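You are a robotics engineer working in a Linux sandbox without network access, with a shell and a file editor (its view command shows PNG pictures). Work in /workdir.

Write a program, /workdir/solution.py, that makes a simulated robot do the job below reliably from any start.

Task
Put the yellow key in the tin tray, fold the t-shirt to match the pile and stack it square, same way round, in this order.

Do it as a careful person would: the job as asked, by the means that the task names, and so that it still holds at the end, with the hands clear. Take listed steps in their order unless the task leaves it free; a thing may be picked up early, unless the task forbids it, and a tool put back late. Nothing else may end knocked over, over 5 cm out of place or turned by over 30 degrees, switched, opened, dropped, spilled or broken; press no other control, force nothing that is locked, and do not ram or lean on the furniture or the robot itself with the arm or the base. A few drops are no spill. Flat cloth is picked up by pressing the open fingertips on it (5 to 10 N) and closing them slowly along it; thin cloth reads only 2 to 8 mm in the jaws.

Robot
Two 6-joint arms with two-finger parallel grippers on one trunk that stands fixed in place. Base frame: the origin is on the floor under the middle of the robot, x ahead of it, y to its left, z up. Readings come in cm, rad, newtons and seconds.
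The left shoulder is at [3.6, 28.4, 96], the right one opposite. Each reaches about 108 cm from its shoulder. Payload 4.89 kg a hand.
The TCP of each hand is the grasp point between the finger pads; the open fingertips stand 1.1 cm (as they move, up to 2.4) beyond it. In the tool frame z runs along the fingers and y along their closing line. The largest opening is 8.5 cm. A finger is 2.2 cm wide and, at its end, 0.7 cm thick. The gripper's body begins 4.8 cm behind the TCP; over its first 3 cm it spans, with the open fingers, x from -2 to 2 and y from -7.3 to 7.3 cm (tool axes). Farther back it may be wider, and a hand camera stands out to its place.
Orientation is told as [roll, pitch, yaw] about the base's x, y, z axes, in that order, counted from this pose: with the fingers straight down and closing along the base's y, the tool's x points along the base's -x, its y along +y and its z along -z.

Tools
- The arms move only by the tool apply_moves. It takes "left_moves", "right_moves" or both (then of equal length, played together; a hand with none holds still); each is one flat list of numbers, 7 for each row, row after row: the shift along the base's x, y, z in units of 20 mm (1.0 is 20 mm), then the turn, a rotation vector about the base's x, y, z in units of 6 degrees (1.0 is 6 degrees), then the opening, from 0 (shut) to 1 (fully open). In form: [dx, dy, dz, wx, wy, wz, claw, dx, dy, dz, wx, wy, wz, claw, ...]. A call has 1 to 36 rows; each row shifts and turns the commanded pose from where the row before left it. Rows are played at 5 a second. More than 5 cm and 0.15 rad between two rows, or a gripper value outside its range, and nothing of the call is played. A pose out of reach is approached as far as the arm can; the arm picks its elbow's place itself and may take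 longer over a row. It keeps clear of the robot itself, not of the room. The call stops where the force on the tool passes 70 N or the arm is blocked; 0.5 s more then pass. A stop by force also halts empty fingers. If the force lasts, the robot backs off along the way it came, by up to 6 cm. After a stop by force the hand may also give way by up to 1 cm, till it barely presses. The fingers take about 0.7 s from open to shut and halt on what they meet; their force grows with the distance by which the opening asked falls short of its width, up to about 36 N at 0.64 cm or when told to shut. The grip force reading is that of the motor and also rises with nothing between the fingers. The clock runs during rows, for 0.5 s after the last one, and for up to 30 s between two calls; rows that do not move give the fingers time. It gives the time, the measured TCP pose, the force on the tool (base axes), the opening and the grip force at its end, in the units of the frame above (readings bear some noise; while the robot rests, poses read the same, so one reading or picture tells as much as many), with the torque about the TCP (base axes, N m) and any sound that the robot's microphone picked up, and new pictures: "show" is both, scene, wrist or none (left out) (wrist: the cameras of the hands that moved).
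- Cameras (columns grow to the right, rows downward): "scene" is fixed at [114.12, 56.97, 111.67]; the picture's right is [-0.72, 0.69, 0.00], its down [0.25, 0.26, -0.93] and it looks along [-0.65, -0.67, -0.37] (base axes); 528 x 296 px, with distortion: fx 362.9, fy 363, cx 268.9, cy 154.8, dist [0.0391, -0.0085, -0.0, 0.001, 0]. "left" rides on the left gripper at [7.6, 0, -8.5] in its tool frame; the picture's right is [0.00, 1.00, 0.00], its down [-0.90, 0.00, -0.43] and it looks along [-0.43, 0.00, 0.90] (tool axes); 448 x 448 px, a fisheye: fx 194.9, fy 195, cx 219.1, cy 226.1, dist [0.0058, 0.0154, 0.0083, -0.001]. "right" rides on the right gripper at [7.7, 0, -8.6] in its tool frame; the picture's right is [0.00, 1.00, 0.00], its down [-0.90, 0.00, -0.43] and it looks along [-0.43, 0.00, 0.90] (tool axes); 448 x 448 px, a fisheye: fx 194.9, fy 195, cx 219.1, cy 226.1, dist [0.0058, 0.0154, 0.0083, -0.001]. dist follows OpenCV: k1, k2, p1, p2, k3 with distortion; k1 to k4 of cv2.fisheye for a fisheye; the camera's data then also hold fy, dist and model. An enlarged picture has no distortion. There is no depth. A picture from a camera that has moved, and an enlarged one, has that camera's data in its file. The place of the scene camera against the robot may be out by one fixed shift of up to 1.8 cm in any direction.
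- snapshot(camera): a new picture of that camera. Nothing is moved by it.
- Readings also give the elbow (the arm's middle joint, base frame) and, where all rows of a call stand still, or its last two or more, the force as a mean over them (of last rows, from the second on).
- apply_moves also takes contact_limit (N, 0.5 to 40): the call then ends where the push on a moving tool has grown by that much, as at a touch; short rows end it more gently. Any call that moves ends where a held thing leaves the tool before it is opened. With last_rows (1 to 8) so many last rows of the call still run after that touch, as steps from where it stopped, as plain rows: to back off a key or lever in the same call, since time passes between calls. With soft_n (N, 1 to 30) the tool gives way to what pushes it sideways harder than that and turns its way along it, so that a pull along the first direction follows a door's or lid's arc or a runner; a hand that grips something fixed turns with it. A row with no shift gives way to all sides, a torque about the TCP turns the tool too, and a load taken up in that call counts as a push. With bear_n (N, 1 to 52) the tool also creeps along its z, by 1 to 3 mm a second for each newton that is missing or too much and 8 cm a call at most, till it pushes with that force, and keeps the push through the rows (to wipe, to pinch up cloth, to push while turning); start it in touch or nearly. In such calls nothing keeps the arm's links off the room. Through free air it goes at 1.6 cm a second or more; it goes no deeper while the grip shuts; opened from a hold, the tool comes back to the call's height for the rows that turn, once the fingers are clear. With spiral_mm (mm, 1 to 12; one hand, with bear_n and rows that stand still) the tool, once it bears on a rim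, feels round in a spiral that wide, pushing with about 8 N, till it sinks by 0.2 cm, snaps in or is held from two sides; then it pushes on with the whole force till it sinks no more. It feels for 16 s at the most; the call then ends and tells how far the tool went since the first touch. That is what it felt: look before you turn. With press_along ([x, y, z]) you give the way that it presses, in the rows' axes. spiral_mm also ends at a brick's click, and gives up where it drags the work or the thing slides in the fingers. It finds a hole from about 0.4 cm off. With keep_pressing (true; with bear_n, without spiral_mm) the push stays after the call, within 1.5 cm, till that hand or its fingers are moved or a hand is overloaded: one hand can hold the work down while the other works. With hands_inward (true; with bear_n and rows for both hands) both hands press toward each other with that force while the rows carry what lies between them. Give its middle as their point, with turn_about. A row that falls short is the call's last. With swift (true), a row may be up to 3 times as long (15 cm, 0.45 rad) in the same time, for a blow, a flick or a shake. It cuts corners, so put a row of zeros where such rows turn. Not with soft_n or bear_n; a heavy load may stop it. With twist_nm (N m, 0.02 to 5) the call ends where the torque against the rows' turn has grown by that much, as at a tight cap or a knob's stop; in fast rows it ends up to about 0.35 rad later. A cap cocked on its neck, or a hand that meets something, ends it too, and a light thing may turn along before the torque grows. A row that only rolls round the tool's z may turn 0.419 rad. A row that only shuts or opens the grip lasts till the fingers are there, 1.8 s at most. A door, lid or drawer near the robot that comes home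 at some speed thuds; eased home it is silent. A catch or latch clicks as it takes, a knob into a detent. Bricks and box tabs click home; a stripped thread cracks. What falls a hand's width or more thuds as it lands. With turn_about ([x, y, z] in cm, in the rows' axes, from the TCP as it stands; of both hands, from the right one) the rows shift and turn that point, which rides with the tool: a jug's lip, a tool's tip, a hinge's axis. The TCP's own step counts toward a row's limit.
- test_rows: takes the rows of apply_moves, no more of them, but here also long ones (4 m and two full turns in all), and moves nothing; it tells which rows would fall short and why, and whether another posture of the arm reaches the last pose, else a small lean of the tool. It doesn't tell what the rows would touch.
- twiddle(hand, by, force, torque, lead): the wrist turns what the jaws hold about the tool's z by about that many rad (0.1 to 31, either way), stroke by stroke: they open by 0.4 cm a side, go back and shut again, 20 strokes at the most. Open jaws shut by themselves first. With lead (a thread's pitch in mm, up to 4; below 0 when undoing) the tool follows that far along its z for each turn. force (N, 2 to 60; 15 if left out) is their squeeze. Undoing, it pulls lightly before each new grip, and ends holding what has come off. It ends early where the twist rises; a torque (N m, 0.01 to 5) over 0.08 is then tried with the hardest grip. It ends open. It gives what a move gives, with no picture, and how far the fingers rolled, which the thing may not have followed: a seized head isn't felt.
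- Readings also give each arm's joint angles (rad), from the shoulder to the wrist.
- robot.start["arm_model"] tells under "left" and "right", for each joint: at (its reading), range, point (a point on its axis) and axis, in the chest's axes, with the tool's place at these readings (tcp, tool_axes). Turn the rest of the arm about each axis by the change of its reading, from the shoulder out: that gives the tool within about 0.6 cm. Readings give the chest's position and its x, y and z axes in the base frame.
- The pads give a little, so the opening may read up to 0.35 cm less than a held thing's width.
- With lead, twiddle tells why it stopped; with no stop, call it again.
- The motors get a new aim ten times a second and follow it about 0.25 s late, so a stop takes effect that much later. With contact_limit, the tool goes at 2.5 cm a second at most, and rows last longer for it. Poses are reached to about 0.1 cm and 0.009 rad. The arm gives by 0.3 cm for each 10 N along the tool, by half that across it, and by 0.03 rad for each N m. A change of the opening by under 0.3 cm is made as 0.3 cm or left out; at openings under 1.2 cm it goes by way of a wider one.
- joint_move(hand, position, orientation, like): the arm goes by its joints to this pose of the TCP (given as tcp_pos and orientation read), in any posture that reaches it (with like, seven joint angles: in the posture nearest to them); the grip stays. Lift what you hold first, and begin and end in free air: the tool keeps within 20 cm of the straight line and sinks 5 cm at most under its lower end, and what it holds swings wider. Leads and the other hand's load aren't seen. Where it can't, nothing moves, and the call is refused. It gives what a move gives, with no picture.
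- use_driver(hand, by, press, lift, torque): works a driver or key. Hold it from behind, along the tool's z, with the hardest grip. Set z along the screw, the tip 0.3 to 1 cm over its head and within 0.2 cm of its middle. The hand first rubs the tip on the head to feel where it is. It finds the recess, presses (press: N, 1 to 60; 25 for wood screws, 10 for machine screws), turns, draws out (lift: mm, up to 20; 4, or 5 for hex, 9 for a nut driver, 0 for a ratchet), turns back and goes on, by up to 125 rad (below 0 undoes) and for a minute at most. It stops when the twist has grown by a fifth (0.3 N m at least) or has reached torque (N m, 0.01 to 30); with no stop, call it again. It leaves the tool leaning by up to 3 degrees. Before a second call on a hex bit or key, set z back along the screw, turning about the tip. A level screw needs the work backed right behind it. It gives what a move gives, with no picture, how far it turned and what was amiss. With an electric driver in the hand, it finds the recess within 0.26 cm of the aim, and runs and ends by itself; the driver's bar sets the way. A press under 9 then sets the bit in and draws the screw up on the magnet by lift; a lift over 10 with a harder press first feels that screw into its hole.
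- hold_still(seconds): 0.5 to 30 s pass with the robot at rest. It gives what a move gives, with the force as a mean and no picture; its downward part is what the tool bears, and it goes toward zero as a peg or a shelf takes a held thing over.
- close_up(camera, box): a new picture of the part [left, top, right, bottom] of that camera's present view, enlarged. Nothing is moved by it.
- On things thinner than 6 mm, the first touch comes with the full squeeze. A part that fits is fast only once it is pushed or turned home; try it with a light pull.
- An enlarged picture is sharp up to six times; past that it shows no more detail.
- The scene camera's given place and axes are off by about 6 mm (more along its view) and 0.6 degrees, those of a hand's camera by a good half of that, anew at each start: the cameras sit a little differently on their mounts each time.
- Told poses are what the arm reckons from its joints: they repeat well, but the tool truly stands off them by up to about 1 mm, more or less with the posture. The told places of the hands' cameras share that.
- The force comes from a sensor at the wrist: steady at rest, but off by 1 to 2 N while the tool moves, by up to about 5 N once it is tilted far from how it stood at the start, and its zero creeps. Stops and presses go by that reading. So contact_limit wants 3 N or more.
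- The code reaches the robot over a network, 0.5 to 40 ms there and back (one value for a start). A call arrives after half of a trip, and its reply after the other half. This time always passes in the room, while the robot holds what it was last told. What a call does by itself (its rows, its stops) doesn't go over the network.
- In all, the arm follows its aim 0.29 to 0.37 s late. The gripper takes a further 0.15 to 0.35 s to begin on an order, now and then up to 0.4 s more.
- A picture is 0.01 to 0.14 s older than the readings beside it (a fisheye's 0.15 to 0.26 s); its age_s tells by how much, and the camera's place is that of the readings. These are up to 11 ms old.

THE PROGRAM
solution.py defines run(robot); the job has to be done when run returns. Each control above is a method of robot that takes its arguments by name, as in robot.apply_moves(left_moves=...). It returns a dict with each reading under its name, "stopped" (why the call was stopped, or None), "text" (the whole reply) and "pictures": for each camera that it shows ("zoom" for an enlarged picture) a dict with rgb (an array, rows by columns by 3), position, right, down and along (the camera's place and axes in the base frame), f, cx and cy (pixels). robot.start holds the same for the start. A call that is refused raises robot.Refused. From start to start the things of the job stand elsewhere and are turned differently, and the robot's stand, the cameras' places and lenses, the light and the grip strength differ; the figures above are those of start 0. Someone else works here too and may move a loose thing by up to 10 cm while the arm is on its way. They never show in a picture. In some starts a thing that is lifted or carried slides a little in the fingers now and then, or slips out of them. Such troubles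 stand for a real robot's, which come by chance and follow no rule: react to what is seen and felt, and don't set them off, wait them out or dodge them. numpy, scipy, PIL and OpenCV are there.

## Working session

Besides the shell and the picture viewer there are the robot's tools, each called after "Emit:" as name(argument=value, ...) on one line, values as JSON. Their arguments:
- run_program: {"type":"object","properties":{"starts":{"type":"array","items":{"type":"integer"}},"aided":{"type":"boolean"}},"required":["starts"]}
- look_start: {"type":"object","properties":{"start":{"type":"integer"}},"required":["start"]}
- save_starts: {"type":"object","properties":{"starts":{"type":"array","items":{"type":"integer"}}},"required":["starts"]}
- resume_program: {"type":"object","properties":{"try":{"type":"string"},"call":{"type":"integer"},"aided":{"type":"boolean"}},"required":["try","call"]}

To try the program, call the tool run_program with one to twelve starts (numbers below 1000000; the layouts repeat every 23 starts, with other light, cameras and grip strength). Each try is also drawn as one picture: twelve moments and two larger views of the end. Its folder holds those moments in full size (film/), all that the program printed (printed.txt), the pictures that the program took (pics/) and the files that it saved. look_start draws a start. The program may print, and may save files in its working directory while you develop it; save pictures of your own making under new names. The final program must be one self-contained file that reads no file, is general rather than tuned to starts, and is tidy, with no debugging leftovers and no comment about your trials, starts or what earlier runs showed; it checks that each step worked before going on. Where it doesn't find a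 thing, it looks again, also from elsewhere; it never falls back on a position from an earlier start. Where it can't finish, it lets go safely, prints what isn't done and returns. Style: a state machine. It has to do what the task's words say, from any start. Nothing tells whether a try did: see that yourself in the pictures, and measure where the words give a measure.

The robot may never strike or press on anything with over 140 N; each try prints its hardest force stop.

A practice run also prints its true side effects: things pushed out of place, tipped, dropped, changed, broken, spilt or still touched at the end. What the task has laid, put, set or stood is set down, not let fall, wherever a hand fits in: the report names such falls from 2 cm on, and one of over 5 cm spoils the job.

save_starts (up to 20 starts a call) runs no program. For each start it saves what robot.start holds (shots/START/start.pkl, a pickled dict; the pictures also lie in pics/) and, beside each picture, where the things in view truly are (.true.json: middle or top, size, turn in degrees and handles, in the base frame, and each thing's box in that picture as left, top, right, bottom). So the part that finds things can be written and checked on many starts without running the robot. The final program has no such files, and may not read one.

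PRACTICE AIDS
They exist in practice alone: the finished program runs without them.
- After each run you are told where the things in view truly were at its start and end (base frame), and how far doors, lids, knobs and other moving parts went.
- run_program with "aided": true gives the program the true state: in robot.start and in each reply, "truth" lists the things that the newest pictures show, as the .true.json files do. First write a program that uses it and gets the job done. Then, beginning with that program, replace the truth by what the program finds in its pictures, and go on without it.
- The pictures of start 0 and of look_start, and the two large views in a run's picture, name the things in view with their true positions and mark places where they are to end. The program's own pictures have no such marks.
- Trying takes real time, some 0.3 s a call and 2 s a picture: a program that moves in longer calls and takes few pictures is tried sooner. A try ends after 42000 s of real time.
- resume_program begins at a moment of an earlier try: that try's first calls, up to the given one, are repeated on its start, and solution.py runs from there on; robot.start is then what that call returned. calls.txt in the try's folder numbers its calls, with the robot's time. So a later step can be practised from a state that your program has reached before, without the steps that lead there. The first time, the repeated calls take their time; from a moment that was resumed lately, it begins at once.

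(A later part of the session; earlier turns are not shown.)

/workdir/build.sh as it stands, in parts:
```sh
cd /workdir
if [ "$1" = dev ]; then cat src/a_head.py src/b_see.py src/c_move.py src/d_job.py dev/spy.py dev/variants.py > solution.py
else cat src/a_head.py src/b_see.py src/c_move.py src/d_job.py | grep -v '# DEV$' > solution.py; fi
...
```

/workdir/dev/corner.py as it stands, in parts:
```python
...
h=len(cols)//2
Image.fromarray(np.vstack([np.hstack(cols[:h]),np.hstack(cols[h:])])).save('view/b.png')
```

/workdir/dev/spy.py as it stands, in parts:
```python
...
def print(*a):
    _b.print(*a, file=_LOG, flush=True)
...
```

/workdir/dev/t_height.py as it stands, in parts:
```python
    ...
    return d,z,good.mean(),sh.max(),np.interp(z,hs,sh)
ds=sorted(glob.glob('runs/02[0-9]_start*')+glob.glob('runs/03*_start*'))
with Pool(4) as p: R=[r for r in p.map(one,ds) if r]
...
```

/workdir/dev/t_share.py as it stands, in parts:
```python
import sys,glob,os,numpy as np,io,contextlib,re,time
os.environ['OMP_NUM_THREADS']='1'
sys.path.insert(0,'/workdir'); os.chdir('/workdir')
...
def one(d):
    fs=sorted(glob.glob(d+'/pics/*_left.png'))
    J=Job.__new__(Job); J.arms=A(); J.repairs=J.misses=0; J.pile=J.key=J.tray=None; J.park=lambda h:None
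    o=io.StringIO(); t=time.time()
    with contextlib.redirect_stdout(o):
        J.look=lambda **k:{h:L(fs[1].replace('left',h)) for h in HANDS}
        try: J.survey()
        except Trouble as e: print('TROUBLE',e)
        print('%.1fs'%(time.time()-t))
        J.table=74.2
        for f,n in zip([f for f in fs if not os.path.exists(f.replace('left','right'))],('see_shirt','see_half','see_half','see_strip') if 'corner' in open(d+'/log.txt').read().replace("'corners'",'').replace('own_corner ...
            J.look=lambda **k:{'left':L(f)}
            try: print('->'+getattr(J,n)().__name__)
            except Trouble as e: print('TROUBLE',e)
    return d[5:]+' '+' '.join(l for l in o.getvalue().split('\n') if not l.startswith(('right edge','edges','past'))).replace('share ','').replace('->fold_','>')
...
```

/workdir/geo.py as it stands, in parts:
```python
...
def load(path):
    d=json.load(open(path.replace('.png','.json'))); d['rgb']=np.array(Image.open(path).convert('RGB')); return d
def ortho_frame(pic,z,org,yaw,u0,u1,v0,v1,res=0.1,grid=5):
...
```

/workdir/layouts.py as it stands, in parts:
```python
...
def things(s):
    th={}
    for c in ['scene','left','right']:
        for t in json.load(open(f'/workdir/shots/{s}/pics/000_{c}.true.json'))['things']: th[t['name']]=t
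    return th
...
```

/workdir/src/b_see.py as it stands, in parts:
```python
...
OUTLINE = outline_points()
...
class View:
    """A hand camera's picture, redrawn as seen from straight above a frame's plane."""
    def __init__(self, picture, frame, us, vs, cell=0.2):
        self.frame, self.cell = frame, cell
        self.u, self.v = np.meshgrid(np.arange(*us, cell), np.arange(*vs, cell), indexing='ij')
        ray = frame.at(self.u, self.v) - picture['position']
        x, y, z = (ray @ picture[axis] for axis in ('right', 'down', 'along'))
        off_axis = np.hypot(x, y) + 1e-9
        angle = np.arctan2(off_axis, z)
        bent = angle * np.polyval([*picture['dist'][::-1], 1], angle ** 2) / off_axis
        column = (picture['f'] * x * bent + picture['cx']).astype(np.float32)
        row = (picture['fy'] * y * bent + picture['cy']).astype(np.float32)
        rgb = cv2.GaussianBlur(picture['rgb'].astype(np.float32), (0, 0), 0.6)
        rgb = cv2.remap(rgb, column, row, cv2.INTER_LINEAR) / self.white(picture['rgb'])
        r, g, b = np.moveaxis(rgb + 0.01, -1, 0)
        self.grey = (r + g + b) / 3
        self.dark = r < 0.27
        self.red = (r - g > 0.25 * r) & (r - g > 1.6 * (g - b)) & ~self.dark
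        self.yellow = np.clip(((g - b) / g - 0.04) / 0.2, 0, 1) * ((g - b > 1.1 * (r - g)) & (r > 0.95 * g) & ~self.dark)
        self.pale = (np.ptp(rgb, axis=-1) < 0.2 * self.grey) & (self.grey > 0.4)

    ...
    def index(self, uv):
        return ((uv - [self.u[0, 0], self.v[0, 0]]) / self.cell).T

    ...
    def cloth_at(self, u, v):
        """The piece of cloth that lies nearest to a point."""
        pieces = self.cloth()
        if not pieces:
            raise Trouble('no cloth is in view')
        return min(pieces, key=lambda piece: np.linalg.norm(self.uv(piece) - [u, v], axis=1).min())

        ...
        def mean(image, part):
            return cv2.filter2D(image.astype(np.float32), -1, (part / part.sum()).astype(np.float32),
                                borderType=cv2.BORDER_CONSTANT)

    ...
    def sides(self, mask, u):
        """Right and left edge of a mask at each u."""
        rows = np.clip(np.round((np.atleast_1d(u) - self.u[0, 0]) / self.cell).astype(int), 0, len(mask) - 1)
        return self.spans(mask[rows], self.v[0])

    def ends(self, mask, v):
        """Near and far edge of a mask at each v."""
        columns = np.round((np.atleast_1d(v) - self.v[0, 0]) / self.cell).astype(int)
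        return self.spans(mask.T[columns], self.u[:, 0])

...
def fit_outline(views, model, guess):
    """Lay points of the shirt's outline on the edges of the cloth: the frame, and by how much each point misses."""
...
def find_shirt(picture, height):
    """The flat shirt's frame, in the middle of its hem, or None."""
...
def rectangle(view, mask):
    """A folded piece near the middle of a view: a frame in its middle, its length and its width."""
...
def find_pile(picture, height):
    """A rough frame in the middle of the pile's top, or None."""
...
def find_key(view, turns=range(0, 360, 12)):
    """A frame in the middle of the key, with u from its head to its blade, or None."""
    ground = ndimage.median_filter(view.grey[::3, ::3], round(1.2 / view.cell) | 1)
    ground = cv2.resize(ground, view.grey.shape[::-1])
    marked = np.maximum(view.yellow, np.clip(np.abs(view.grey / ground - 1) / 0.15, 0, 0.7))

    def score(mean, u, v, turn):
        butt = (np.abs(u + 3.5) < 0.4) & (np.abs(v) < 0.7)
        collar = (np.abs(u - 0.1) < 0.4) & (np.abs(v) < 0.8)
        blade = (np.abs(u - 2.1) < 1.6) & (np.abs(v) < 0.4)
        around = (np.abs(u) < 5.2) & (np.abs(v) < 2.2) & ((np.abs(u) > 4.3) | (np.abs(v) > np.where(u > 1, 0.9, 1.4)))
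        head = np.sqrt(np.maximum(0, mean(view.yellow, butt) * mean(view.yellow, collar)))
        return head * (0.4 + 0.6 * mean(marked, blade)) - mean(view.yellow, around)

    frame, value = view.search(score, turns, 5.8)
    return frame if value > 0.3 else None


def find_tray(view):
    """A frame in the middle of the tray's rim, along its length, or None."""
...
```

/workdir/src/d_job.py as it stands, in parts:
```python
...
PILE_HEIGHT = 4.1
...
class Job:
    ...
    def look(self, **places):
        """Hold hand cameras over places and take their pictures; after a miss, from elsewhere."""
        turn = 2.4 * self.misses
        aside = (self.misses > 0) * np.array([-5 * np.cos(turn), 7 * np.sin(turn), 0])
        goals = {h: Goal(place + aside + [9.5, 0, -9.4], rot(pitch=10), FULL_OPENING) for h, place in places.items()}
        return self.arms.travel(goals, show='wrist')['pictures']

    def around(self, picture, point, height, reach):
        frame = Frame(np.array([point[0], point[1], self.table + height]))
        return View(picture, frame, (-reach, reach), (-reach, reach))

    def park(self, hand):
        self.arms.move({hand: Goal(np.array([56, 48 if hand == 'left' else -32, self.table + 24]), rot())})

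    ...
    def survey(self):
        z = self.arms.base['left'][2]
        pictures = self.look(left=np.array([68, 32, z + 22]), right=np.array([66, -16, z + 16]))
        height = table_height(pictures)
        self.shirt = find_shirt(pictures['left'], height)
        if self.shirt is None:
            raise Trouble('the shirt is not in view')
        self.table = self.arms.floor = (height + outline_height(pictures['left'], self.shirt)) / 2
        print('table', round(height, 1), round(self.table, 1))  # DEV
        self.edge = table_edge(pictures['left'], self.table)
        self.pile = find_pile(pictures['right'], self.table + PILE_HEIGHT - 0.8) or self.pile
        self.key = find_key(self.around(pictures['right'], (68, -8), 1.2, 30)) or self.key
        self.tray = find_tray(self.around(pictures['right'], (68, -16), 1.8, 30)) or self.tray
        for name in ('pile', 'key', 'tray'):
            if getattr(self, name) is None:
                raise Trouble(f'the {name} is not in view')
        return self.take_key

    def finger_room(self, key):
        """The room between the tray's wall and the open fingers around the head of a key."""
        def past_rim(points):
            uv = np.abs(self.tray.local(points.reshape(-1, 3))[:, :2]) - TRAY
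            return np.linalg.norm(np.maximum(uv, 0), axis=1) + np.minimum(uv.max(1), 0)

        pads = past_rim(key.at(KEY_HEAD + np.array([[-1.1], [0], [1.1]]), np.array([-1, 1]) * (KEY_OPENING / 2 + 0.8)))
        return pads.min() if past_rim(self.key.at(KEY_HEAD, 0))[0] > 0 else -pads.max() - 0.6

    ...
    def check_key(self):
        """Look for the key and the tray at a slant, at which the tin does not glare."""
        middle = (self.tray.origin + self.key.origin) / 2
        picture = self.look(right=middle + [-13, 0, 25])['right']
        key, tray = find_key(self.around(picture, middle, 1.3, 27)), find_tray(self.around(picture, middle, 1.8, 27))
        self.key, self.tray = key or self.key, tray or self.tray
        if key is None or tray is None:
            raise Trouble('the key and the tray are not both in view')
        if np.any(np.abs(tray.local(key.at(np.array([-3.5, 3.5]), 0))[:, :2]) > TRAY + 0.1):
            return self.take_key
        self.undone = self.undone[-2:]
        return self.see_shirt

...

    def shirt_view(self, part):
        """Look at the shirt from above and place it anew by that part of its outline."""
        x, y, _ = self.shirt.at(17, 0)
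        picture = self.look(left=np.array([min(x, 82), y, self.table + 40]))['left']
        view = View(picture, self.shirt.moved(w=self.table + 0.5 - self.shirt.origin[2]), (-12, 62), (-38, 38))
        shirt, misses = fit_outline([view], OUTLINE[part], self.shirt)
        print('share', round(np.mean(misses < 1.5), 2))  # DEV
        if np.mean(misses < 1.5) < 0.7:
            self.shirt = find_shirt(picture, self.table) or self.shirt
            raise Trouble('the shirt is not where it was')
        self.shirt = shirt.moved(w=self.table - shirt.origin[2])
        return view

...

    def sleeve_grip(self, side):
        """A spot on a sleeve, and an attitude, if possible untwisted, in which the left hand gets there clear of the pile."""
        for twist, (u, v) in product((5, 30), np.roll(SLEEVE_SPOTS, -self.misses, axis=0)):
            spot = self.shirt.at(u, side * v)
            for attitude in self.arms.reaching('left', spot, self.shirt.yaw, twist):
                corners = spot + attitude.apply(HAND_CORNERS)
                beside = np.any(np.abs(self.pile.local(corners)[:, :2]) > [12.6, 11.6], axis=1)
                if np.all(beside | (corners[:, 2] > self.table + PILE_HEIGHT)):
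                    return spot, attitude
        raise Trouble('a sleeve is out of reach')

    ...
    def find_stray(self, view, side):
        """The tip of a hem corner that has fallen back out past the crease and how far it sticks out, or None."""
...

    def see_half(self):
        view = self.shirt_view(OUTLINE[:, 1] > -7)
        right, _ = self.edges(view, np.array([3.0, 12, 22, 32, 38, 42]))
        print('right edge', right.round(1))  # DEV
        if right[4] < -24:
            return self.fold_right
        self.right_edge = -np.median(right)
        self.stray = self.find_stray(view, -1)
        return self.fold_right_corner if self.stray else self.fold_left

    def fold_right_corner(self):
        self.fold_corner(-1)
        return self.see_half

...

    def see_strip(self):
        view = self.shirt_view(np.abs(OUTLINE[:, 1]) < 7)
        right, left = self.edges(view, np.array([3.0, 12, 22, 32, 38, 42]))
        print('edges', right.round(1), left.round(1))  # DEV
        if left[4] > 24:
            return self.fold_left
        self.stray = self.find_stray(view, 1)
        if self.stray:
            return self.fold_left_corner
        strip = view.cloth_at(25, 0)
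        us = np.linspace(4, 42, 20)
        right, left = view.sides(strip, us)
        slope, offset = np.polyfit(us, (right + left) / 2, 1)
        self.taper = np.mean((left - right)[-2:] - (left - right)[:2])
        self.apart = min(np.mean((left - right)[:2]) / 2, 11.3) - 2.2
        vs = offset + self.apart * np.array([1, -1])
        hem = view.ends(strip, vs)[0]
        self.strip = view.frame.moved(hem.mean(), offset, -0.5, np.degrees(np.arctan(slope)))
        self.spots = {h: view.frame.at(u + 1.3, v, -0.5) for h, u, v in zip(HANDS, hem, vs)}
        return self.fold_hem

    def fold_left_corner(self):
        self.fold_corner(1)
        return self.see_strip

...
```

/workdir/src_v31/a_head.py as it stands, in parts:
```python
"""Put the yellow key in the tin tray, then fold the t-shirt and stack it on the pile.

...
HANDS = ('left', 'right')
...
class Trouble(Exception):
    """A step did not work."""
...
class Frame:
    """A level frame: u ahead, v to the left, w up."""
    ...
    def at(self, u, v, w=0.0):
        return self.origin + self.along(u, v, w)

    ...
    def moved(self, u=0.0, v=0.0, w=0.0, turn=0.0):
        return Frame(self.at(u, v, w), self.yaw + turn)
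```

```bash
cd /workdir && python3 - <<'EOF'
s=open('src/d_job.py').read()
def between(a,b,new):
    global s
    old=s[s.index(a):s.index(b)]; s=s.replace(old,new)
between("    def shirt_view(self, part):","    def sleeve_grip(self, side):",'''    def shirt_picture(self):
        x, y, _ = self.shirt.at(17, 0)
        return self.look(left=np.array([min(x, 82), y, self.table + 40]))['left']

    def shirt_view(self, picture):
        self.shirt.origin[2] = self.table
        return View(picture, self.shirt.moved(w=0.5), (-12, 62), (-38, 38))

    def place_shirt(self, outline):
        """Look at the shirt from above and place it anew by a part of its outline."""
        picture = self.shirt_picture()
        shirt, misses = fit_outline([self.shirt_view(picture)], outline, self.shirt)
        print('share', round(np.mean(misses < 1.5), 2))  # DEV
        if np.mean(misses < 1.5) < 0.7:
            self.shirt = find_shirt(picture, self.table) or self.shirt
            raise Trouble('the shirt is not where it was')
        self.shirt = shirt
        return self.shirt_view(picture)

    def see_shirt(self):
        self.park('right')
        self.place_shirt(OUTLINE)
        return self.fold_right

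''')
between("    def see_half(self):","    def fold_right_corner(self):",'''    def see_half(self):
        view = self.place_shirt(OUTLINE[OUTLINE[:, 1] > -7])
        right, _ = view.sides(view.cloth_at(25, 0), [3, 12, 22, 32, 38, 42])
        print('right edge', right.round(1))  # DEV
        if right.min() < -24:
            return self.fold_right
        self.right_edge = -np.median(right)
        self.stray = self.find_stray(view, -1)
        return self.fold_right_corner if self.stray else self.fold_left

''')
between("    def see_strip(self):","    def fold_left_corner(self):",'''    def see_strip(self):
        picture = self.shirt_picture()
        view = self.shirt_view(picture)
        middle, length, width = rectangle(view, view.cloth_at(25, 0))
        if width > 26:
            return self.see_half
        self.shirt = middle.moved(-length / 2)
        view = self.shirt_view(picture)
        strip = view.cloth_at(25, 0)
        print('edges', *np.round(view.sides(strip, [3, 12, 22, 32, 38, 42]), 1))  # DEV
        self.stray = self.find_stray(view, 1)
        if self.stray:
            return self.fold_left_corner
        right, left = view.sides(strip, [4, 6, 40, 42])
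        self.taper = np.mean((left - right)[2:] - (left - right)[:2])
        self.apart = min(np.mean((left - right)[:2]) / 2, 11.3) - 2.2
        vs = self.apart * np.array([1, -1])
        hem = view.ends(strip, vs)[0]
        self.strip = self.shirt.moved(hem.mean())
        self.spots = {h: self.shirt.at(u + 1.3, v) for h, u, v in zip(HANDS, hem, vs)}
        print('strip', self.strip.origin.round(1), round(self.strip.yaw, 1), round(self.taper, 1), round(self.apart, 1), np.round(list(self.spots.values()), 1).tolist())  # DEV
        return self.fold_hem

''')
open('src/d_job.py','w').write(s)
EOF
python3 dev/t_share.py 028 030 031 | cut -c1-260; grep -h -A1 'STATE fold_hem' runs/030_start25/log.txt runs/030_start24/log.txt runs/031_start27/log.txt runs/031_start40/log.txt| cut -c1-220;  grep -h 'right edge' runs/031_start{27,31,33,40}/log.txt
```

```text
028_start0 table 74.3 73.8 2.5s 0.99 >right 1.0 >left strip [63.3 17.4 74.2] 6.4 0.7 6.9 [[64.4, 24.4, 74.2], [64.7, 10.7, 74.2]] >hem 
028_start1 table 74.6 74.3 2.5s 1.0 >right 1.0 >left strip [60.2 21.8 74.2] -1.0 2.1 6.5 [[61.7, 28.2, 74.2], [61.3, 15.3, 74.2]] >hem 
028_start13 table 73.1 73.6 2.4s 1.0 >right 1.0 >left strip [68.6 32.4 74.2] -14.3 1.2 7.9 [[71.7, 39.8, 74.2], [68.0, 24.4, 74.2]] >hem 
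028_start14 table 74.3 74.4 2.4s 1.0 >right 1.0 >left strip [67.2 37.7 74.2] -7.5 0.0 8.1 [[69.6, 45.6, 74.2], [67.3, 29.5, 74.2]] >hem 
028_start18 table 74.6 74.3 2.4s 1.0 >right 1.0 >left strip [53.8 15.3 74.2] 4.1 0.9 7.3 [[54.8, 22.6, 74.2], [55.4, 8.0, 74.2]] >hem 
028_start19 table 73.4 73.9 2.7s 1.0 >right 1.0 >left strip [57.4 28.8 74.2] -6.7 1.1 8.1 [[59.8, 36.6, 74.2], [57.5, 20.7, 74.2]] >hem 
028_start2 table 75.1 75.0 2.5s 1.0 >right 1.0 >left strip [52.5 33.5 74.2] -6.5 2.0 7.4 [[54.5, 40.7, 74.2], [53.0, 26.1, 74.2]] >hem 
028_start20 table 74.0 74.3 2.5s 1.0 >right 1.0 >left strip [60.8 18.9 74.2] 11.2 1.1 7.5 [[60.8, 26.5, 74.2], [63.3, 11.7, 74.2]] >hem 
028_start21 table 74.9 74.8 2.4s 1.0 >right 1.0 >left strip [49.6 23.2 74.2] 0.3 1.4 7.9 [[50.7, 31.1, 74.2], [51.0, 15.3, 74.2]] >hem 
028_start6 table 74.3 74.2 2.4s 1.0 >right 1.0 >left strip [55.5 35.5 74.2] -6.4 1.0 7.5 [[57.7, 42.8, 74.2], [55.9, 27.9, 74.2]] >hem 
028_start7 table 74.0 74.1 2.4s 1.0 >right 1.0 >left strip [58.6 28.8 74.2] -1.3 1.0 7.9 [[60.3, 36.7, 74.2], [59.5, 20.9, 74.2]] >hem 
028_start9 table 74.6 74.9 2.4s 1.0 >right 1.0 >left strip [53.8 32.9 74.2] 0.5 0.5 8.1 [[55.0, 41.0, 74.2], [55.2, 24.9, 74.2]] >hem 
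030_start23 table 73.4 73.9 2.4s 1.0 >right 1.0 >left strip [62.  19.9 74.2] 4.9 1.4 7.7 [[62.8, 27.7, 74.2], [63.7, 12.4, 74.2]] >hem 
030_start24 table 74.0 73.9 2.4s 1.0 >right 1.0 >right_corner strip [61.5 20.8 74.2] 1.5 -3.4 9.1 [[62.5, 29.9, 74.2], [63.0, 11.7, 74.2]] >hem 
030_start25 table 74.3 73.8 2.3s 0.99 >right 1.0 >left strip [54.  33.8 74.2] -5.6 1.0 7.3 [[56.1, 40.9, 74.2], [54.5, 26.4, 74.2]] >hem 
030_start26 table 74.6 74.3 2.5s 1.0 >right 1.0 >left strip [53.7 40.4 74.2] -2.5 0.8 7.6 [[55.5, 47.9, 74.2], [54.6, 32.7, 74.2]] >hem 
030_start28 table 73.7 74.0 2.4s 1.0 >right 1.0 >left strip [62.4 43.3 74.2] -10.9 1.6 7.3 [[65.1, 50.2, 74.2], [62.2, 35.9, 74.2]] >hem 
030_start32 table 75.1 74.6 2.4s 1.0 >right 1.0 >left strip [54.3 31.8 74.2] 0.6 0.7 7.5 [[55.5, 39.3, 74.2], [55.6, 24.3, 74.2]] >hem 
030_start36 table 74.0 73.7 2.3s 1.0 >right 1.0 >left strip [68.  31.6 74.2] -12.8 1.9 7.5 [[71.0, 38.5, 74.2], [67.5, 24.1, 74.2]] >hem 
030_start37 table 73.1 73.6 2.4s 1.0 >right 1.0 >left strip [66.5 37.4 74.2] -6.9 1.0 7.6 [[68.8, 44.8, 74.2], [66.8, 29.7, 74.2]] >hem 
030_start46 table 74.9 74.4 2.3s 1.0 >right 1.0 >left strip [62.3 20.8 74.2] 5.6 1.7 7.3 [[63.1, 28.3, 74.2], [64.0, 13.7, 74.2]] >hem 
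030_start47 table 74.3 74.2 2.3s 1.0 >right 1.0 >right_corner strip [61.1 20.3 74.2] 1.4 -1.8 9.0 [[62.1, 29.3, 74.2], [62.7, 11.3, 74.2]] >hem 
030_start49 table 74.6 74.3 2.4s 1.0 >right 1.0 >left strip [54.2 41.  74.2] -2.1 1.3 7.5 [[56.0, 48.4, 74.2], [55.0, 33.4, 74.2]] >hem 
030_start70 table 74.0 73.9 2.5s 1.0 >right 1.0 >right_corner strip [61.4 20.6 74.2] 1.2 -1.3 8.8 [[62.3, 29.4, 74.2], [63.1, 11.9, 74.2]] >hem 
031_start24 table 74.0 73.9 2.5s 1.0 >right 1.0 >right_corner 1.0 >left strip [60.5 22.6 74.2] -2.0 2.5 7.1 [[61.8, 29.6, 74.2], [61.7, 15.4, 74.2]] >hem 
031_start27 table 74.6 74.7 2.3s 1.0 >right 1.0 >left strip [52.1 22.4 74.2] -5.9 1.2 7.4 [[54.3, 29.5, 74.2], [52.4, 15.0, 74.2]] >hem 
031_start31 table 74.3 74.0 2.3s 1.0 >right 1.0 >left strip [64.6 36.3 74.2] -4.4 1.2 7.3 [[66.5, 43.5, 74.2], [65.2, 28.9, 74.2]] >hem 
031_start33 table 73.1 73.8 TROUBLE the key is not in view 2.4s 1.0 >right 1.0 >left strip [56.1 25.3 74.2] 0.9 0.9 7.7 [[57.4, 33.0, 74.2], [57.5, 17.6, 74.2]] >hem 
031_start34 table 74.3 74.2 2.5s 1.0 >right 1.0 >left strip [56.7 29.6 74.2] -1.8 1.6 7.4 [[58.3, 36.9, 74.2], [57.8, 22.2, 74.2]] >hem 
031_start36 table 74.0 73.9 2.5s 1.0 >right 1.0 >left strip [67.9 30.9 74.2] -14.0 0.5 7.6 [[71.2, 37.9, 74.2], [67.2, 23.3, 74.2]] >hem 
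031_start38 table 75.1 74.6 2.4s 1.0 >right 1.0 >left strip [51.7 23.7 74.2] 2.5 2.0 7.1 [[52.9, 30.8, 74.2], [53.1, 16.7, 74.2]] >hem 
031_start40 table 73.7 73.6 2.5s 1.0 >right 1.0 >left strip [58.3 21.5 74.2] -3.0 1.6 7.2 [[60.1, 28.6, 74.2], [59.0, 14.3, 74.2]] >hem 
031_start41 table 74.3 74.4 2.4s 1.0 >right 1.0 >left strip [52.8 16.7 74.2] 3.4 0.9 7.6 [[53.8, 24.3, 74.2], [54.5, 9.2, 74.2]] >hem 
031_start45 table 74.3 74.0 2.4s 1.0 >right 1.0 >left strip [54.6 19.9 74.2] 5.7 1.2 7.0 [[55.5, 27.0, 74.2], [56.3, 13.0, 74.2]] >hem 
031_start47 table 74.3 74.2 2.3s 1.0 >right 1.0 >right_corner 1.0 >left strip [61.1 21.3 74.2] -0.3 2.3 7.1 [[62.3, 28.4, 74.2], [62.6, 14.2, 74.2]] >hem 
031_start93 table 75.7 74.6 2.4s 
STATE fold_hem 63.9
  #30 t=67.6 real=17 l [56.0, 40.7, 78.0] o=[0, 0, -96] f=[-0.6, -0.2, 1.0] gap=3.65 gf=0.1 | r [54.4, 26.3, 78.0] o=[0, 0, 84] f=[0.6, -0.3, 0.3] gap=3.65 gf=0.1   
--
STATE fold_hem 61.2
  #28 t=64.9 real=16 l [62.6, 29.5, 78.0] o=[0, 0, -88] f=[-0.1, 0.2, 0.4] gap=3.67 gf=0.1 | r [63.0, 11.4, 78.1] o=[0, 0, 92] f=[0.4, 0.0, 0.4] gap=3.63 gf=0.1   
--
STATE fold_hem 60.6
  #28 t=64.3 real=17 l [54.1, 29.5, 77.9] o=[0, 0, -96] f=[0.1, 0.0, 0.4] gap=3.65 gf=0.0 | r [52.3, 15.2, 78.1] o=[0, 0, 84] f=[0.6, 0.2, 0.1] gap=3.67 gf=0.2   
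--
STATE fold_hem 58.8
  #28 t=62.5 real=18 l [60.3, 28.6, 78.1] o=[0, 0, -93] f=[-0.5, -0.5, 0.2] gap=3.61 gf=0.1 | r [58.8, 14.4, 78.1] o=[0, 0, 87] f=[-1.1, -0.6, -0.1] gap=3.61 gf=0.0   
right edge [ -9.9 -10.2 -10.3 -10.  -10.4 -10.6]
right edge [-8.5 -8.6 -8.7 -8.8 -9.1 -9.3]
right edge [-9.3 -9.2 -9.1 -9.2 -9.8 -9.9]
right edge [-8.2 -8.3 -8.4 -8.3 -8.6 -8.7]
```

```bash
cd /workdir && sh build.sh dev && (python3 dev/mock2.py v 8 13 17 > /tmp/m1.txt 2>&1 & python3 dev/mock2.py v 18 14 5 1 > /tmp/m2.txt 2>&1; wait); grep -h "^laid\|^[0-9]* t \|TROUBLE\|CRASH\|Error" /tmp/m[12].txt | cut -c1-400; python3 - <<'EOF'
import sys,glob,os,numpy as np
sys.path.insert(0,'/workdir'); os.chdir('/workdir')
from geo import load, Image
exec(''.join(open('src/'+f).read() for f in ('a_head.py','b_see.py')).replace("return frame if value > 0.3 else None","return frame, value"))
out=[]
for f in sorted(glob.glob('runs/031_start33/pics/*_right.png'))[1:3]:
    p=load(f)
    for k in ('position','right','down','along'): p[k]=np.array(p[k])
    v=View(p,Frame(np.array([68,-8,75.2])),(-30,30),(-30,30)); print(find_key(v))
    from geo import ortho_frame
    a=ortho_frame(p,75.2,(68,-8),0,-12,12,-12,12,24/448,0)
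    y=cv2.resize((v.yellow[90:210,90:210][::-1,::-1]*255).astype(np.uint8),(448,448))
    out.append(np.hstack([p['rgb'],a[:448,:448],np.dstack([y]*3)]))
Image.fromarray(np.vstack(out)).save('view/b.png')
EOF
```

```text
laid [np.float64(8.4), np.float64(6.6)] [0.7, 0.7]
8 t 105 {'reachl': (0.2, 36), 'cam': (6.0, 28), 'j6': (57.8, 58), 'x': (36.3, 58), 'reachr': (0.1, 56), 'apart': (1.7, 78)} ['[ 37.3 -26.    0. ] [  0. -20.  -4.] 27.0', '[37.3 26.   0. ] [  0. -16.   1.] 26.8', 'start -12.0 height 24.4 end 8.4'] packet [72. 34.  1.]
laid [np.float64(8.5), np.float64(7.6)] [0.7, 0.7]
13 t 108 {'reachl': (0.1, 85), 'cam': (3.8, 40), 'j6': (58.5, 50), 'x': (41.0, 58), 'reachr': (0.7, 66), 'apart': (0.6, 91)} ['[ 37.3 -26.    0. ] [  0. -26. -14.] 27.0', '[37.3 26.   0. ] [ -0. -32.  -9.] 27.0', 'start -8.2 height 26.9 end 8.4'] packet [77. 24.  3.]
laid [np.float64(8.6), np.float64(7.7)] [0.7, 0.7]
17 t 106 {'reachl': (0.0, 83), 'cam': (6.0, 25), 'j6': (75.8, 49), 'x': (31.5, 57), 'reachr': (0.7, 66), 'apart': (0.5, 89)} ['[ 37.3 -26.    0. ] [  0. -22.  -4.] 27.0', '[37.3 26.   0. ] [ 0.  0. -4.] 26.8', 'start -6.2 height 26.9 end 8.4'] packet [67. 19.  1.]
laid [np.float64(8.6), np.float64(7.8)] [0.7, 0.7]
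18 t 104 {'reachl': (0.1, 81), 'cam': (6.4, 23), 'j6': (88.3, 46), 'x': (31.0, 55), 'reachr': (0.6, 90), 'apart': (0.7, 87)} ['[ 37.3 -26.    0. ] [ -0. -20.   4.] 27.0', '[37.3 26.   0. ] [0. 0. 4.] 26.8', 'start -8.8 height 26.6 end 8.4'] packet [67. 17.  4.]
laid [np.float64(8.7), np.float64(7.5)] [0.7, 0.7]
14 t 107 {'reachl': (0.3, 22), 'cam': (3.2, 78), 'j6': (58.8, 49), 'x': (41.2, 57), 'reachr': (0.1, 55), 'apart': (-0.0, 90)} ['[ 37.3 -26.    0. ] [  0. -22. -12.] 27.0', '[37.3 26.   0. ] [ -0. -28.  -2.] 26.8', 'start -11.2 height 24.4 end 8.4'] packet [77. 34.  2.]
laid [np.float64(8.4), np.float64(7.0)] [0.7, 0.7]
5 t 107 {'reachl': (0.3, 22), 'cam': (4.1, 80), 'j6': (48.6, 50), 'x': (36.1, 59), 'reachr': (0.3, 57), 'apart': (2.0, 78)} ['[ 37.3 -26.    0. ] [ -0.  -4. -11.] 27.0', '[37.3 26.   0. ] [  0. -20.  -6.] 26.8', 'start -12.0 height 24.4 end 8.4'] packet [72. 38.  2.]
laid [np.float64(8.6), np.float64(8.1)] [0.7, 0.7]
1 t 104 {'reachl': (0.2, 22), 'cam': (7.6, 25), 'j6': (75.1, 9), 'x': (31.5, 56), 'reachr': (0.6, 91), 'apart': (0.8, 87)} ['[ 33.  -22.5   0. ] [  0. -14.  -1.] 20.0', '[37.3 26.   0. ] [ 0. -2. -1.] 27.2', 'start -12.0 height 24.4 end 8.4'] packet [67. 21.  0.]
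(Frame(origin=array([68.8, -7.6, 75.2]), yaw=np.float64(6.0)), np.float32(0.2346132))
(Frame(origin=array([68.8, -7.6, 75.2]), yaw=np.float64(0.0)), np.float32(0.3145926))
```

View /workdir/view/b.png

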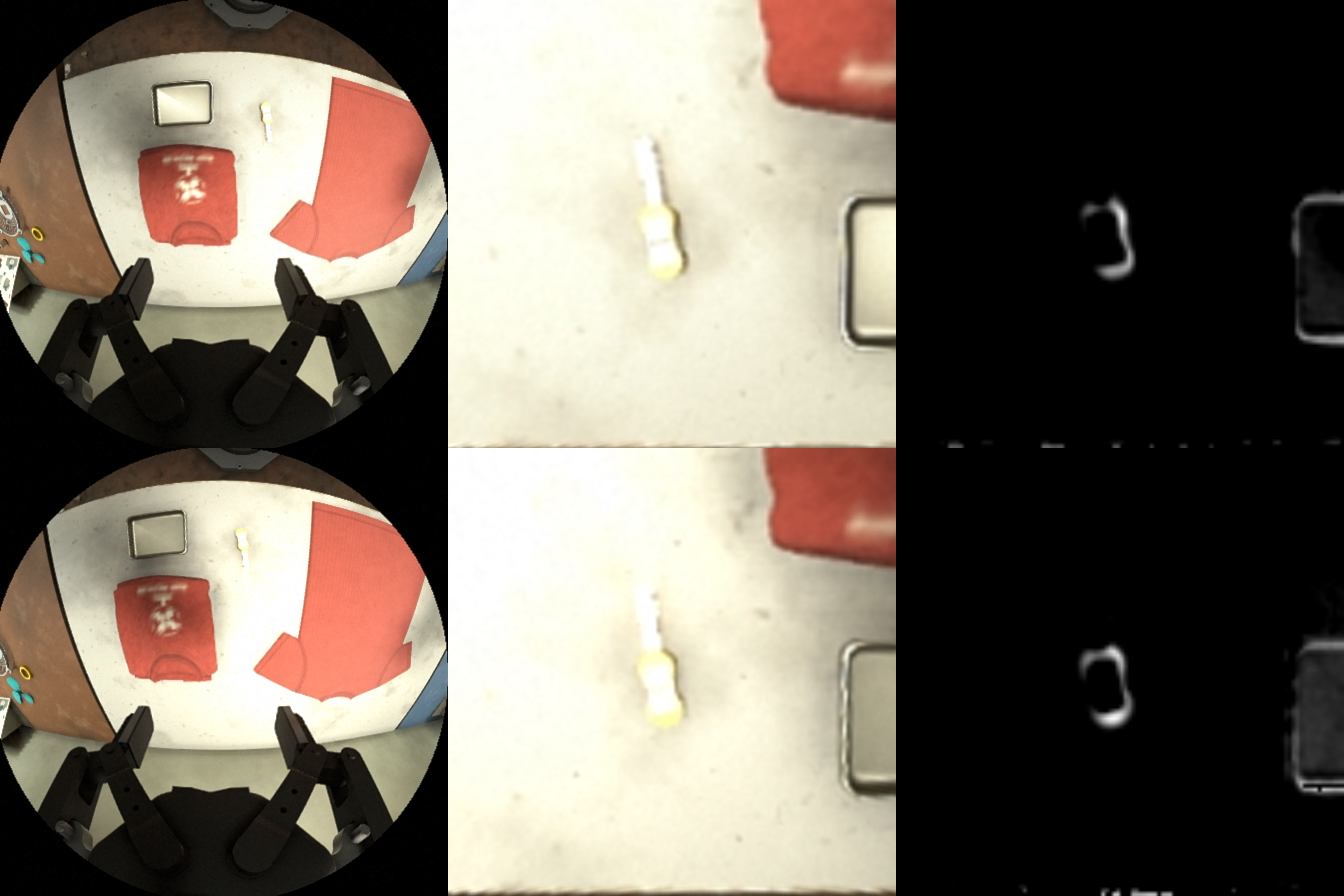

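```bash
cd /workdir && cat > dev/t_key.py <<'EOF'
import sys,glob,os,numpy as np,re,json,pickle
os.environ['OMP_NUM_THREADS']='1'
sys.path.insert(0,'/workdir'); os.chdir('/workdir')
from geo import load
exec(''.join(open('src/'+f).read() for f in ('a_head.py','b_see.py')).replace("return frame if value > 0.3 else None","return frame, value").replace("return frame if value > least else None","return frame, value"))
cv2.setNumThreads(1)
from multiprocessing import Pool
from layouts import things
def L(f):
    p=load(f)
    for k in ('position','right','down','along'): p[k]=np.array(p[k])
    return p
def one(d):
    n=int(d.split('start')[1]); T=things(n%23)
    key=np.array(T['yellow key']['centre']); tray=np.array(T['tin tray']['centre'])
    last=sorted(glob.glob(d+'/pics/*_left.png'))
    fs=sorted(glob.glob(d+'/pics/*_right.png'))[1:]
    solo=[f for f in last if not os.path.exists(f.replace('left','right'))]
    if solo: fs=[f for f in fs if os.path.basename(f)<os.path.basename(solo[0])]
    else: fs=fs[:1]
    res=[]
    for tag,f,c,r in (('survey',fs[0],(68,-8),30),('near',fs[min(1+(n==33),len(fs)-1)],key,17),('check',fs[-1],tray,27)):
        v=View(L(f),Frame(np.array([c[0],c[1],75.4])),(-r,r),(-r,r)); k,a=find_key(v)
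        dist=np.linalg.norm((k.origin-(tray if tag=='check' else key))[:2])
        v.yellow=v.yellow*(np.hypot(*np.moveaxis(v.frame.at(v.u,v.v)[...,:2]-k.origin[:2],-1,0))>5)
        b=find_key(v)[1]
        t=''
        if tag!='near':
            v=View(L(f),Frame(np.array([c[0],c[1]-8*(tag=='survey'),76.0])),(-r,r),(-r,r)); k,t=find_tray(v); t=' T%.2f/%.0f'%(t,np.linalg.norm((k.origin-tray)[:2]))
        res.append('%s %.2f/%.0f false %.2f%s'%(tag,a,dist,b,t))
    return '%-14s'%d[5:]+' | '.join(res)
seen={}
for d in sorted(glob.glob('runs/02[0-9]_start*')+glob.glob('runs/03*_start*')): seen[int(d.split('start')[1])]=d
with Pool(2) as p:
    for r in p.map(one,[seen[n] for n in sorted(seen)]): print(r)
EOF
python3 dev/t_key.py
```

```text
029_start0    survey 0.59/1 false 0.18 T0.62/0 | near 0.90/0 false 0.13 | check 0.86/0 false 0.20 T0.79/0
029_start1    survey 0.51/1 false 0.11 T0.75/0 | near 0.96/0 false 0.20 | check 0.90/0 false 0.14 T0.74/1
029_start2    survey 0.92/0 false 0.20 T0.65/0 | near 0.73/0 false 0.21 | check 0.88/1 false 0.34 T0.76/0
029_start3    survey 0.98/0 false 0.19 T0.67/0 | near 0.95/0 false 0.14 | check 0.90/1 false 0.06 T0.76/0
027_start4    survey 0.94/0 false 0.22 T0.53/0 | near 0.93/0 false 0.25 | check 0.85/0 false 0.20 T0.80/0
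027_start5    survey 0.90/1 false 0.07 T0.61/1 | near 0.89/1 false 0.25 | check 0.81/1 false 0.21 T0.72/0
029_start6    survey 0.69/0 false 0.12 T0.74/0 | near 0.93/0 false 0.28 | check 0.87/0 false 0.22 T0.78/0
029_start7    survey 0.64/1 false 0.28 T0.77/0 | near 0.91/0 false 0.23 | check 0.84/0 false 0.44 T0.79/0
027_start8    survey 0.97/1 false 0.20 T0.63/1 | near 0.84/1 false 0.30 | check 0.80/1 false 0.26 T0.72/0
029_start9    survey 0.96/0 false 0.38 T0.73/0 | near 0.86/0 false 0.19 | check 0.89/1 false 0.41 T0.79/0
027_start10   survey 0.50/0 false 0.12 T0.66/0 | near 0.92/0 false 0.26 | check 0.84/1 false 0.22 T0.74/1
027_start11   survey 0.55/1 false 0.17 T0.72/1 | near 0.99/0 false 0.16 | check 0.87/1 false 0.20 T0.80/1
029_start12   survey 0.97/1 false 0.16 T0.78/1 | near 0.93/0 false 0.16 | check 0.68/1 false 0.33 T0.77/1
028_start13   survey 0.65/1 false 0.24 T0.51/1 | near 0.92/0 false 0.11 | check 0.79/0 false 0.20 T0.72/0
028_start14   survey 0.76/1 false 0.06 T0.63/0 | near 0.68/1 false 0.12 | check 0.85/0 false 0.14 T0.76/0
027_start15   survey 0.63/0 false 0.19 T0.78/1 | near 0.94/0 false 0.18 | check 0.92/1 false 0.26 T0.79/1
029_start16   survey 0.91/1 false 0.15 T0.58/0 | near 0.71/0 false 0.12 | check 0.83/0 false 0.16 T0.76/0
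029_start17   survey 0.94/0 false 0.19 T0.57/0 | near 0.98/0 false 0.13 | check 0.92/0 false 0.24 T0.81/0
029_start18   survey 0.80/1 false 0.14 T0.64/0 | near 0.90/0 false 0.12 | check 0.91/2 false 0.15 T0.73/1
028_start19   survey 0.57/1 false 0.18 T0.66/1 | near 0.95/1 false 0.23 | check 0.94/1 false 0.20 T0.79/0
028_start20   survey 0.49/0 false 0.15 T0.60/0 | near 0.91/0 false 0.22 | check 0.76/0 false 0.33 T0.77/0
029_start21   survey 0.42/0 false 0.21 T0.61/1 | near 0.91/1 false 0.21 | check 0.86/2 false 0.20 T0.80/1
027_start22   survey 0.83/0 false 0.15 T0.56/0 | near 0.94/0 false 0.19 | check 0.85/0 false 0.22 T0.80/0
030_start23   survey 0.41/4 false 0.27 T0.55/0 | near 0.90/0 false 0.39 | check 0.82/0 false 0.33 T0.73/0
031_start24   survey 0.49/1 false 0.23 T0.72/0 | near 0.93/0 false 0.27 | check 0.91/0 false 0.32 T0.77/0
030_start25   survey 0.96/1 false 0.27 T0.75/1 | near 0.89/0 false 0.26 | check 0.91/0 false 0.23 T0.75/1
030_start26   survey 0.98/0 false 0.12 T0.72/0 | near 0.94/0 false 0.16 | check 0.87/1 false 0.09 T0.78/0
031_start27   survey 0.94/0 false 0.28 T0.48/0 | near 0.92/0 false 0.23 | check 0.85/1 false 0.43 T0.74/0
030_start28   survey 0.92/1 false 0.18 T0.65/0 | near 0.86/0 false 0.28 | check 0.80/0 false 0.25 T0.75/0
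031_start31   survey 0.97/1 false 0.14 T0.73/0 | near 0.93/1 false 0.33 | check 0.86/0 false 0.23 T0.76/0
030_start32   survey 0.98/0 false 0.14 T0.70/0 | near 0.88/0 false 0.09 | check 0.91/1 false 0.31 T0.79/0
031_start33   survey 0.23/1 false 0.22 T0.76/1 | near 0.91/0 false 0.22 | check 0.79/1 false 0.38 T0.73/0
031_start34   survey 0.73/0 false 0.12 T0.78/0 | near 0.98/0 false 0.19 | check 0.88/0 false 0.26 T0.79/0
031_start36   survey 0.42/1 false 0.13 T0.59/1 | near 0.97/0 false 0.08 | check 0.86/1 false 0.18 T0.80/1
030_start37   survey 0.67/1 false 0.17 T0.71/0 | near 0.68/0 false 0.19 | check 0.76/0 false 0.34 T0.75/0
031_start38   survey 0.72/0 false 0.16 T0.65/0 | near 0.95/0 false 0.31 | check 0.89/0 false 0.29 T0.79/1
031_start40   survey 0.94/0 false 0.25 T0.50/1 | near 0.95/0 false 0.13 | check 0.89/0 false 0.21 T0.73/0
031_start41   survey 0.91/0 false 0.22 T0.50/0 | near 0.94/0 false 0.29 | check 0.86/1 false 0.13 T0.72/0
031_start45   survey 0.90/0 false 0.20 T0.51/0 | near 0.95/0 false 0.22 | check 0.81/0 false 0.21 T0.75/0
030_start46   survey 0.67/0 false 0.07 T0.65/1 | near 0.96/0 false 0.15 | check 0.93/0 false 0.22 T0.81/1
031_start47   survey 0.61/0 false 0.16 T0.77/1 | near 0.92/0 false 0.22 | check 0.88/0 false 0.24 T0.77/1
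030_start49   survey 0.98/0 false 0.27 T0.65/0 | near 0.96/0 false 0.30 | check 0.88/1 false 0.16 T0.73/0
030_start70   survey 0.50/1 false 0.20 T0.72/0 | near 0.93/0 false 0.26 | check 0.86/0 false 0.24 T0.79/0
031_start93   survey 0.69/1 false 0.18 T0.78/1 | near 0.69/1 false 0.10 | check 0.69/18 false 0.18 T0.78/1
```

```bash
cd /workdir && python3 - <<'EOF'
def edit(p,pairs):
    s=open(p).read()
    for a,b in pairs:
        assert s.count(a)==1,(s.count(a),a)
        s=s.replace(a,b)
    open(p,'w').write(s)
edit('src/b_see.py',[("""turns, 5.8)
    return frame if value > 0.3 else None""","""turns, 5.8)
    return frame if value > 0.4 else None""")])
s=open('src/d_job.py').read()
old=s[s.index("        self.pile = find_pile("):s.index("    def finger_room")]
new='''        self.pile = find_pile(pictures['right'], self.table + PILE_HEIGHT - 0.8) or self.pile
        self.tray = find_tray(self.around(pictures['right'], (68, -16), 1.8, 30)) or self.tray
        if self.pile is None or self.tray is None:
            raise Trouble('the pile and the tray are not both in view')
        key = find_key(self.around(pictures['right'], (68, -8), 1.2, 30))
        self.key = key or Frame((self.tray.origin + self.shirt.origin) / 2)
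        return self.take_key if key else self.check_key

'''
s=s.replace(old,new); open('src/d_job.py','w').write(s)
edit('src/d_job.py',[('"""Look for the key and the tray at a slant, at which the tin does not glare."""','"""Look for the key and the tray from near by and at a slant, at which the tin does not glare."""')])
EOF
sh build.sh dev && python3 dev/mock2.py q 10 | cut -c1-300; python3 dev/t_share.py 031 | cut -c1-100
```

```text
10 t 105 {'reachl': (0.2, 22), 'cam': (7.2, 26), 'j6': (76.5, 50), 'x': (36.3, 57), 'reachr': (0.7, 83), 'apart': (1.1, 88)} ['[ 37.3 -26.    0. ] [  0. -16.  -4.] 27.0', '[37.3 26.   0. ] [0. 0. 1.] 27.0', 'start -12.0 height 24.4 end 8.4'] packet [72. 25.  1.]
031_start24 table 74.0 73.9 2.8s 1.0 >right 1.0 >right_corner 1.0 >left strip [60.5 22.6 74.2] -2.0 
031_start27 table 74.6 74.7 2.6s 1.0 >right 1.0 >left strip [52.1 22.4 74.2] -5.9 1.2 7.4 [[54.3, 29
031_start31 table 74.3 74.0 2.6s 1.0 >right 1.0 >left strip [64.6 36.3 74.2] -4.4 1.2 7.3 [[66.5, 43
031_start33 table 73.1 73.8 2.5s 1.0 >right 1.0 >left strip [56.1 25.3 74.2] 0.9 0.9 7.7 [[57.4, 33.
031_start34 table 74.3 74.2 2.6s 1.0 >right 1.0 >left strip [56.7 29.6 74.2] -1.8 1.6 7.4 [[58.3, 36
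031_start36 table 74.0 73.9 2.5s 1.0 >right 1.0 >left strip [67.9 30.9 74.2] -14.0 0.5 7.6 [[71.2, 3
031_start38 table 75.1 74.6 2.7s 1.0 >right 1.0 >left strip [51.7 23.7 74.2] 2.5 2.0 7.1 [[52.9, 30.
031_start40 table 73.7 73.6 2.7s 1.0 >right 1.0 >left strip [58.3 21.5 74.2] -3.0 1.6 7.2 [[60.1, 28
031_start41 table 74.3 74.4 2.6s 1.0 >right 1.0 >left strip [52.8 16.7 74.2] 3.4 0.9 7.6 [[53.8, 24.
031_start45 table 74.3 74.0 2.6s 1.0 >right 1.0 >left strip [54.6 19.9 74.2] 5.7 1.2 7.0 [[55.5, 27.
031_start47 table 74.3 74.2 2.7s 1.0 >right 1.0 >right_corner 1.0 >left strip [61.1 21.3 74.2] -0.3 
031_start93 table 75.7 74.6 2.6s 
```

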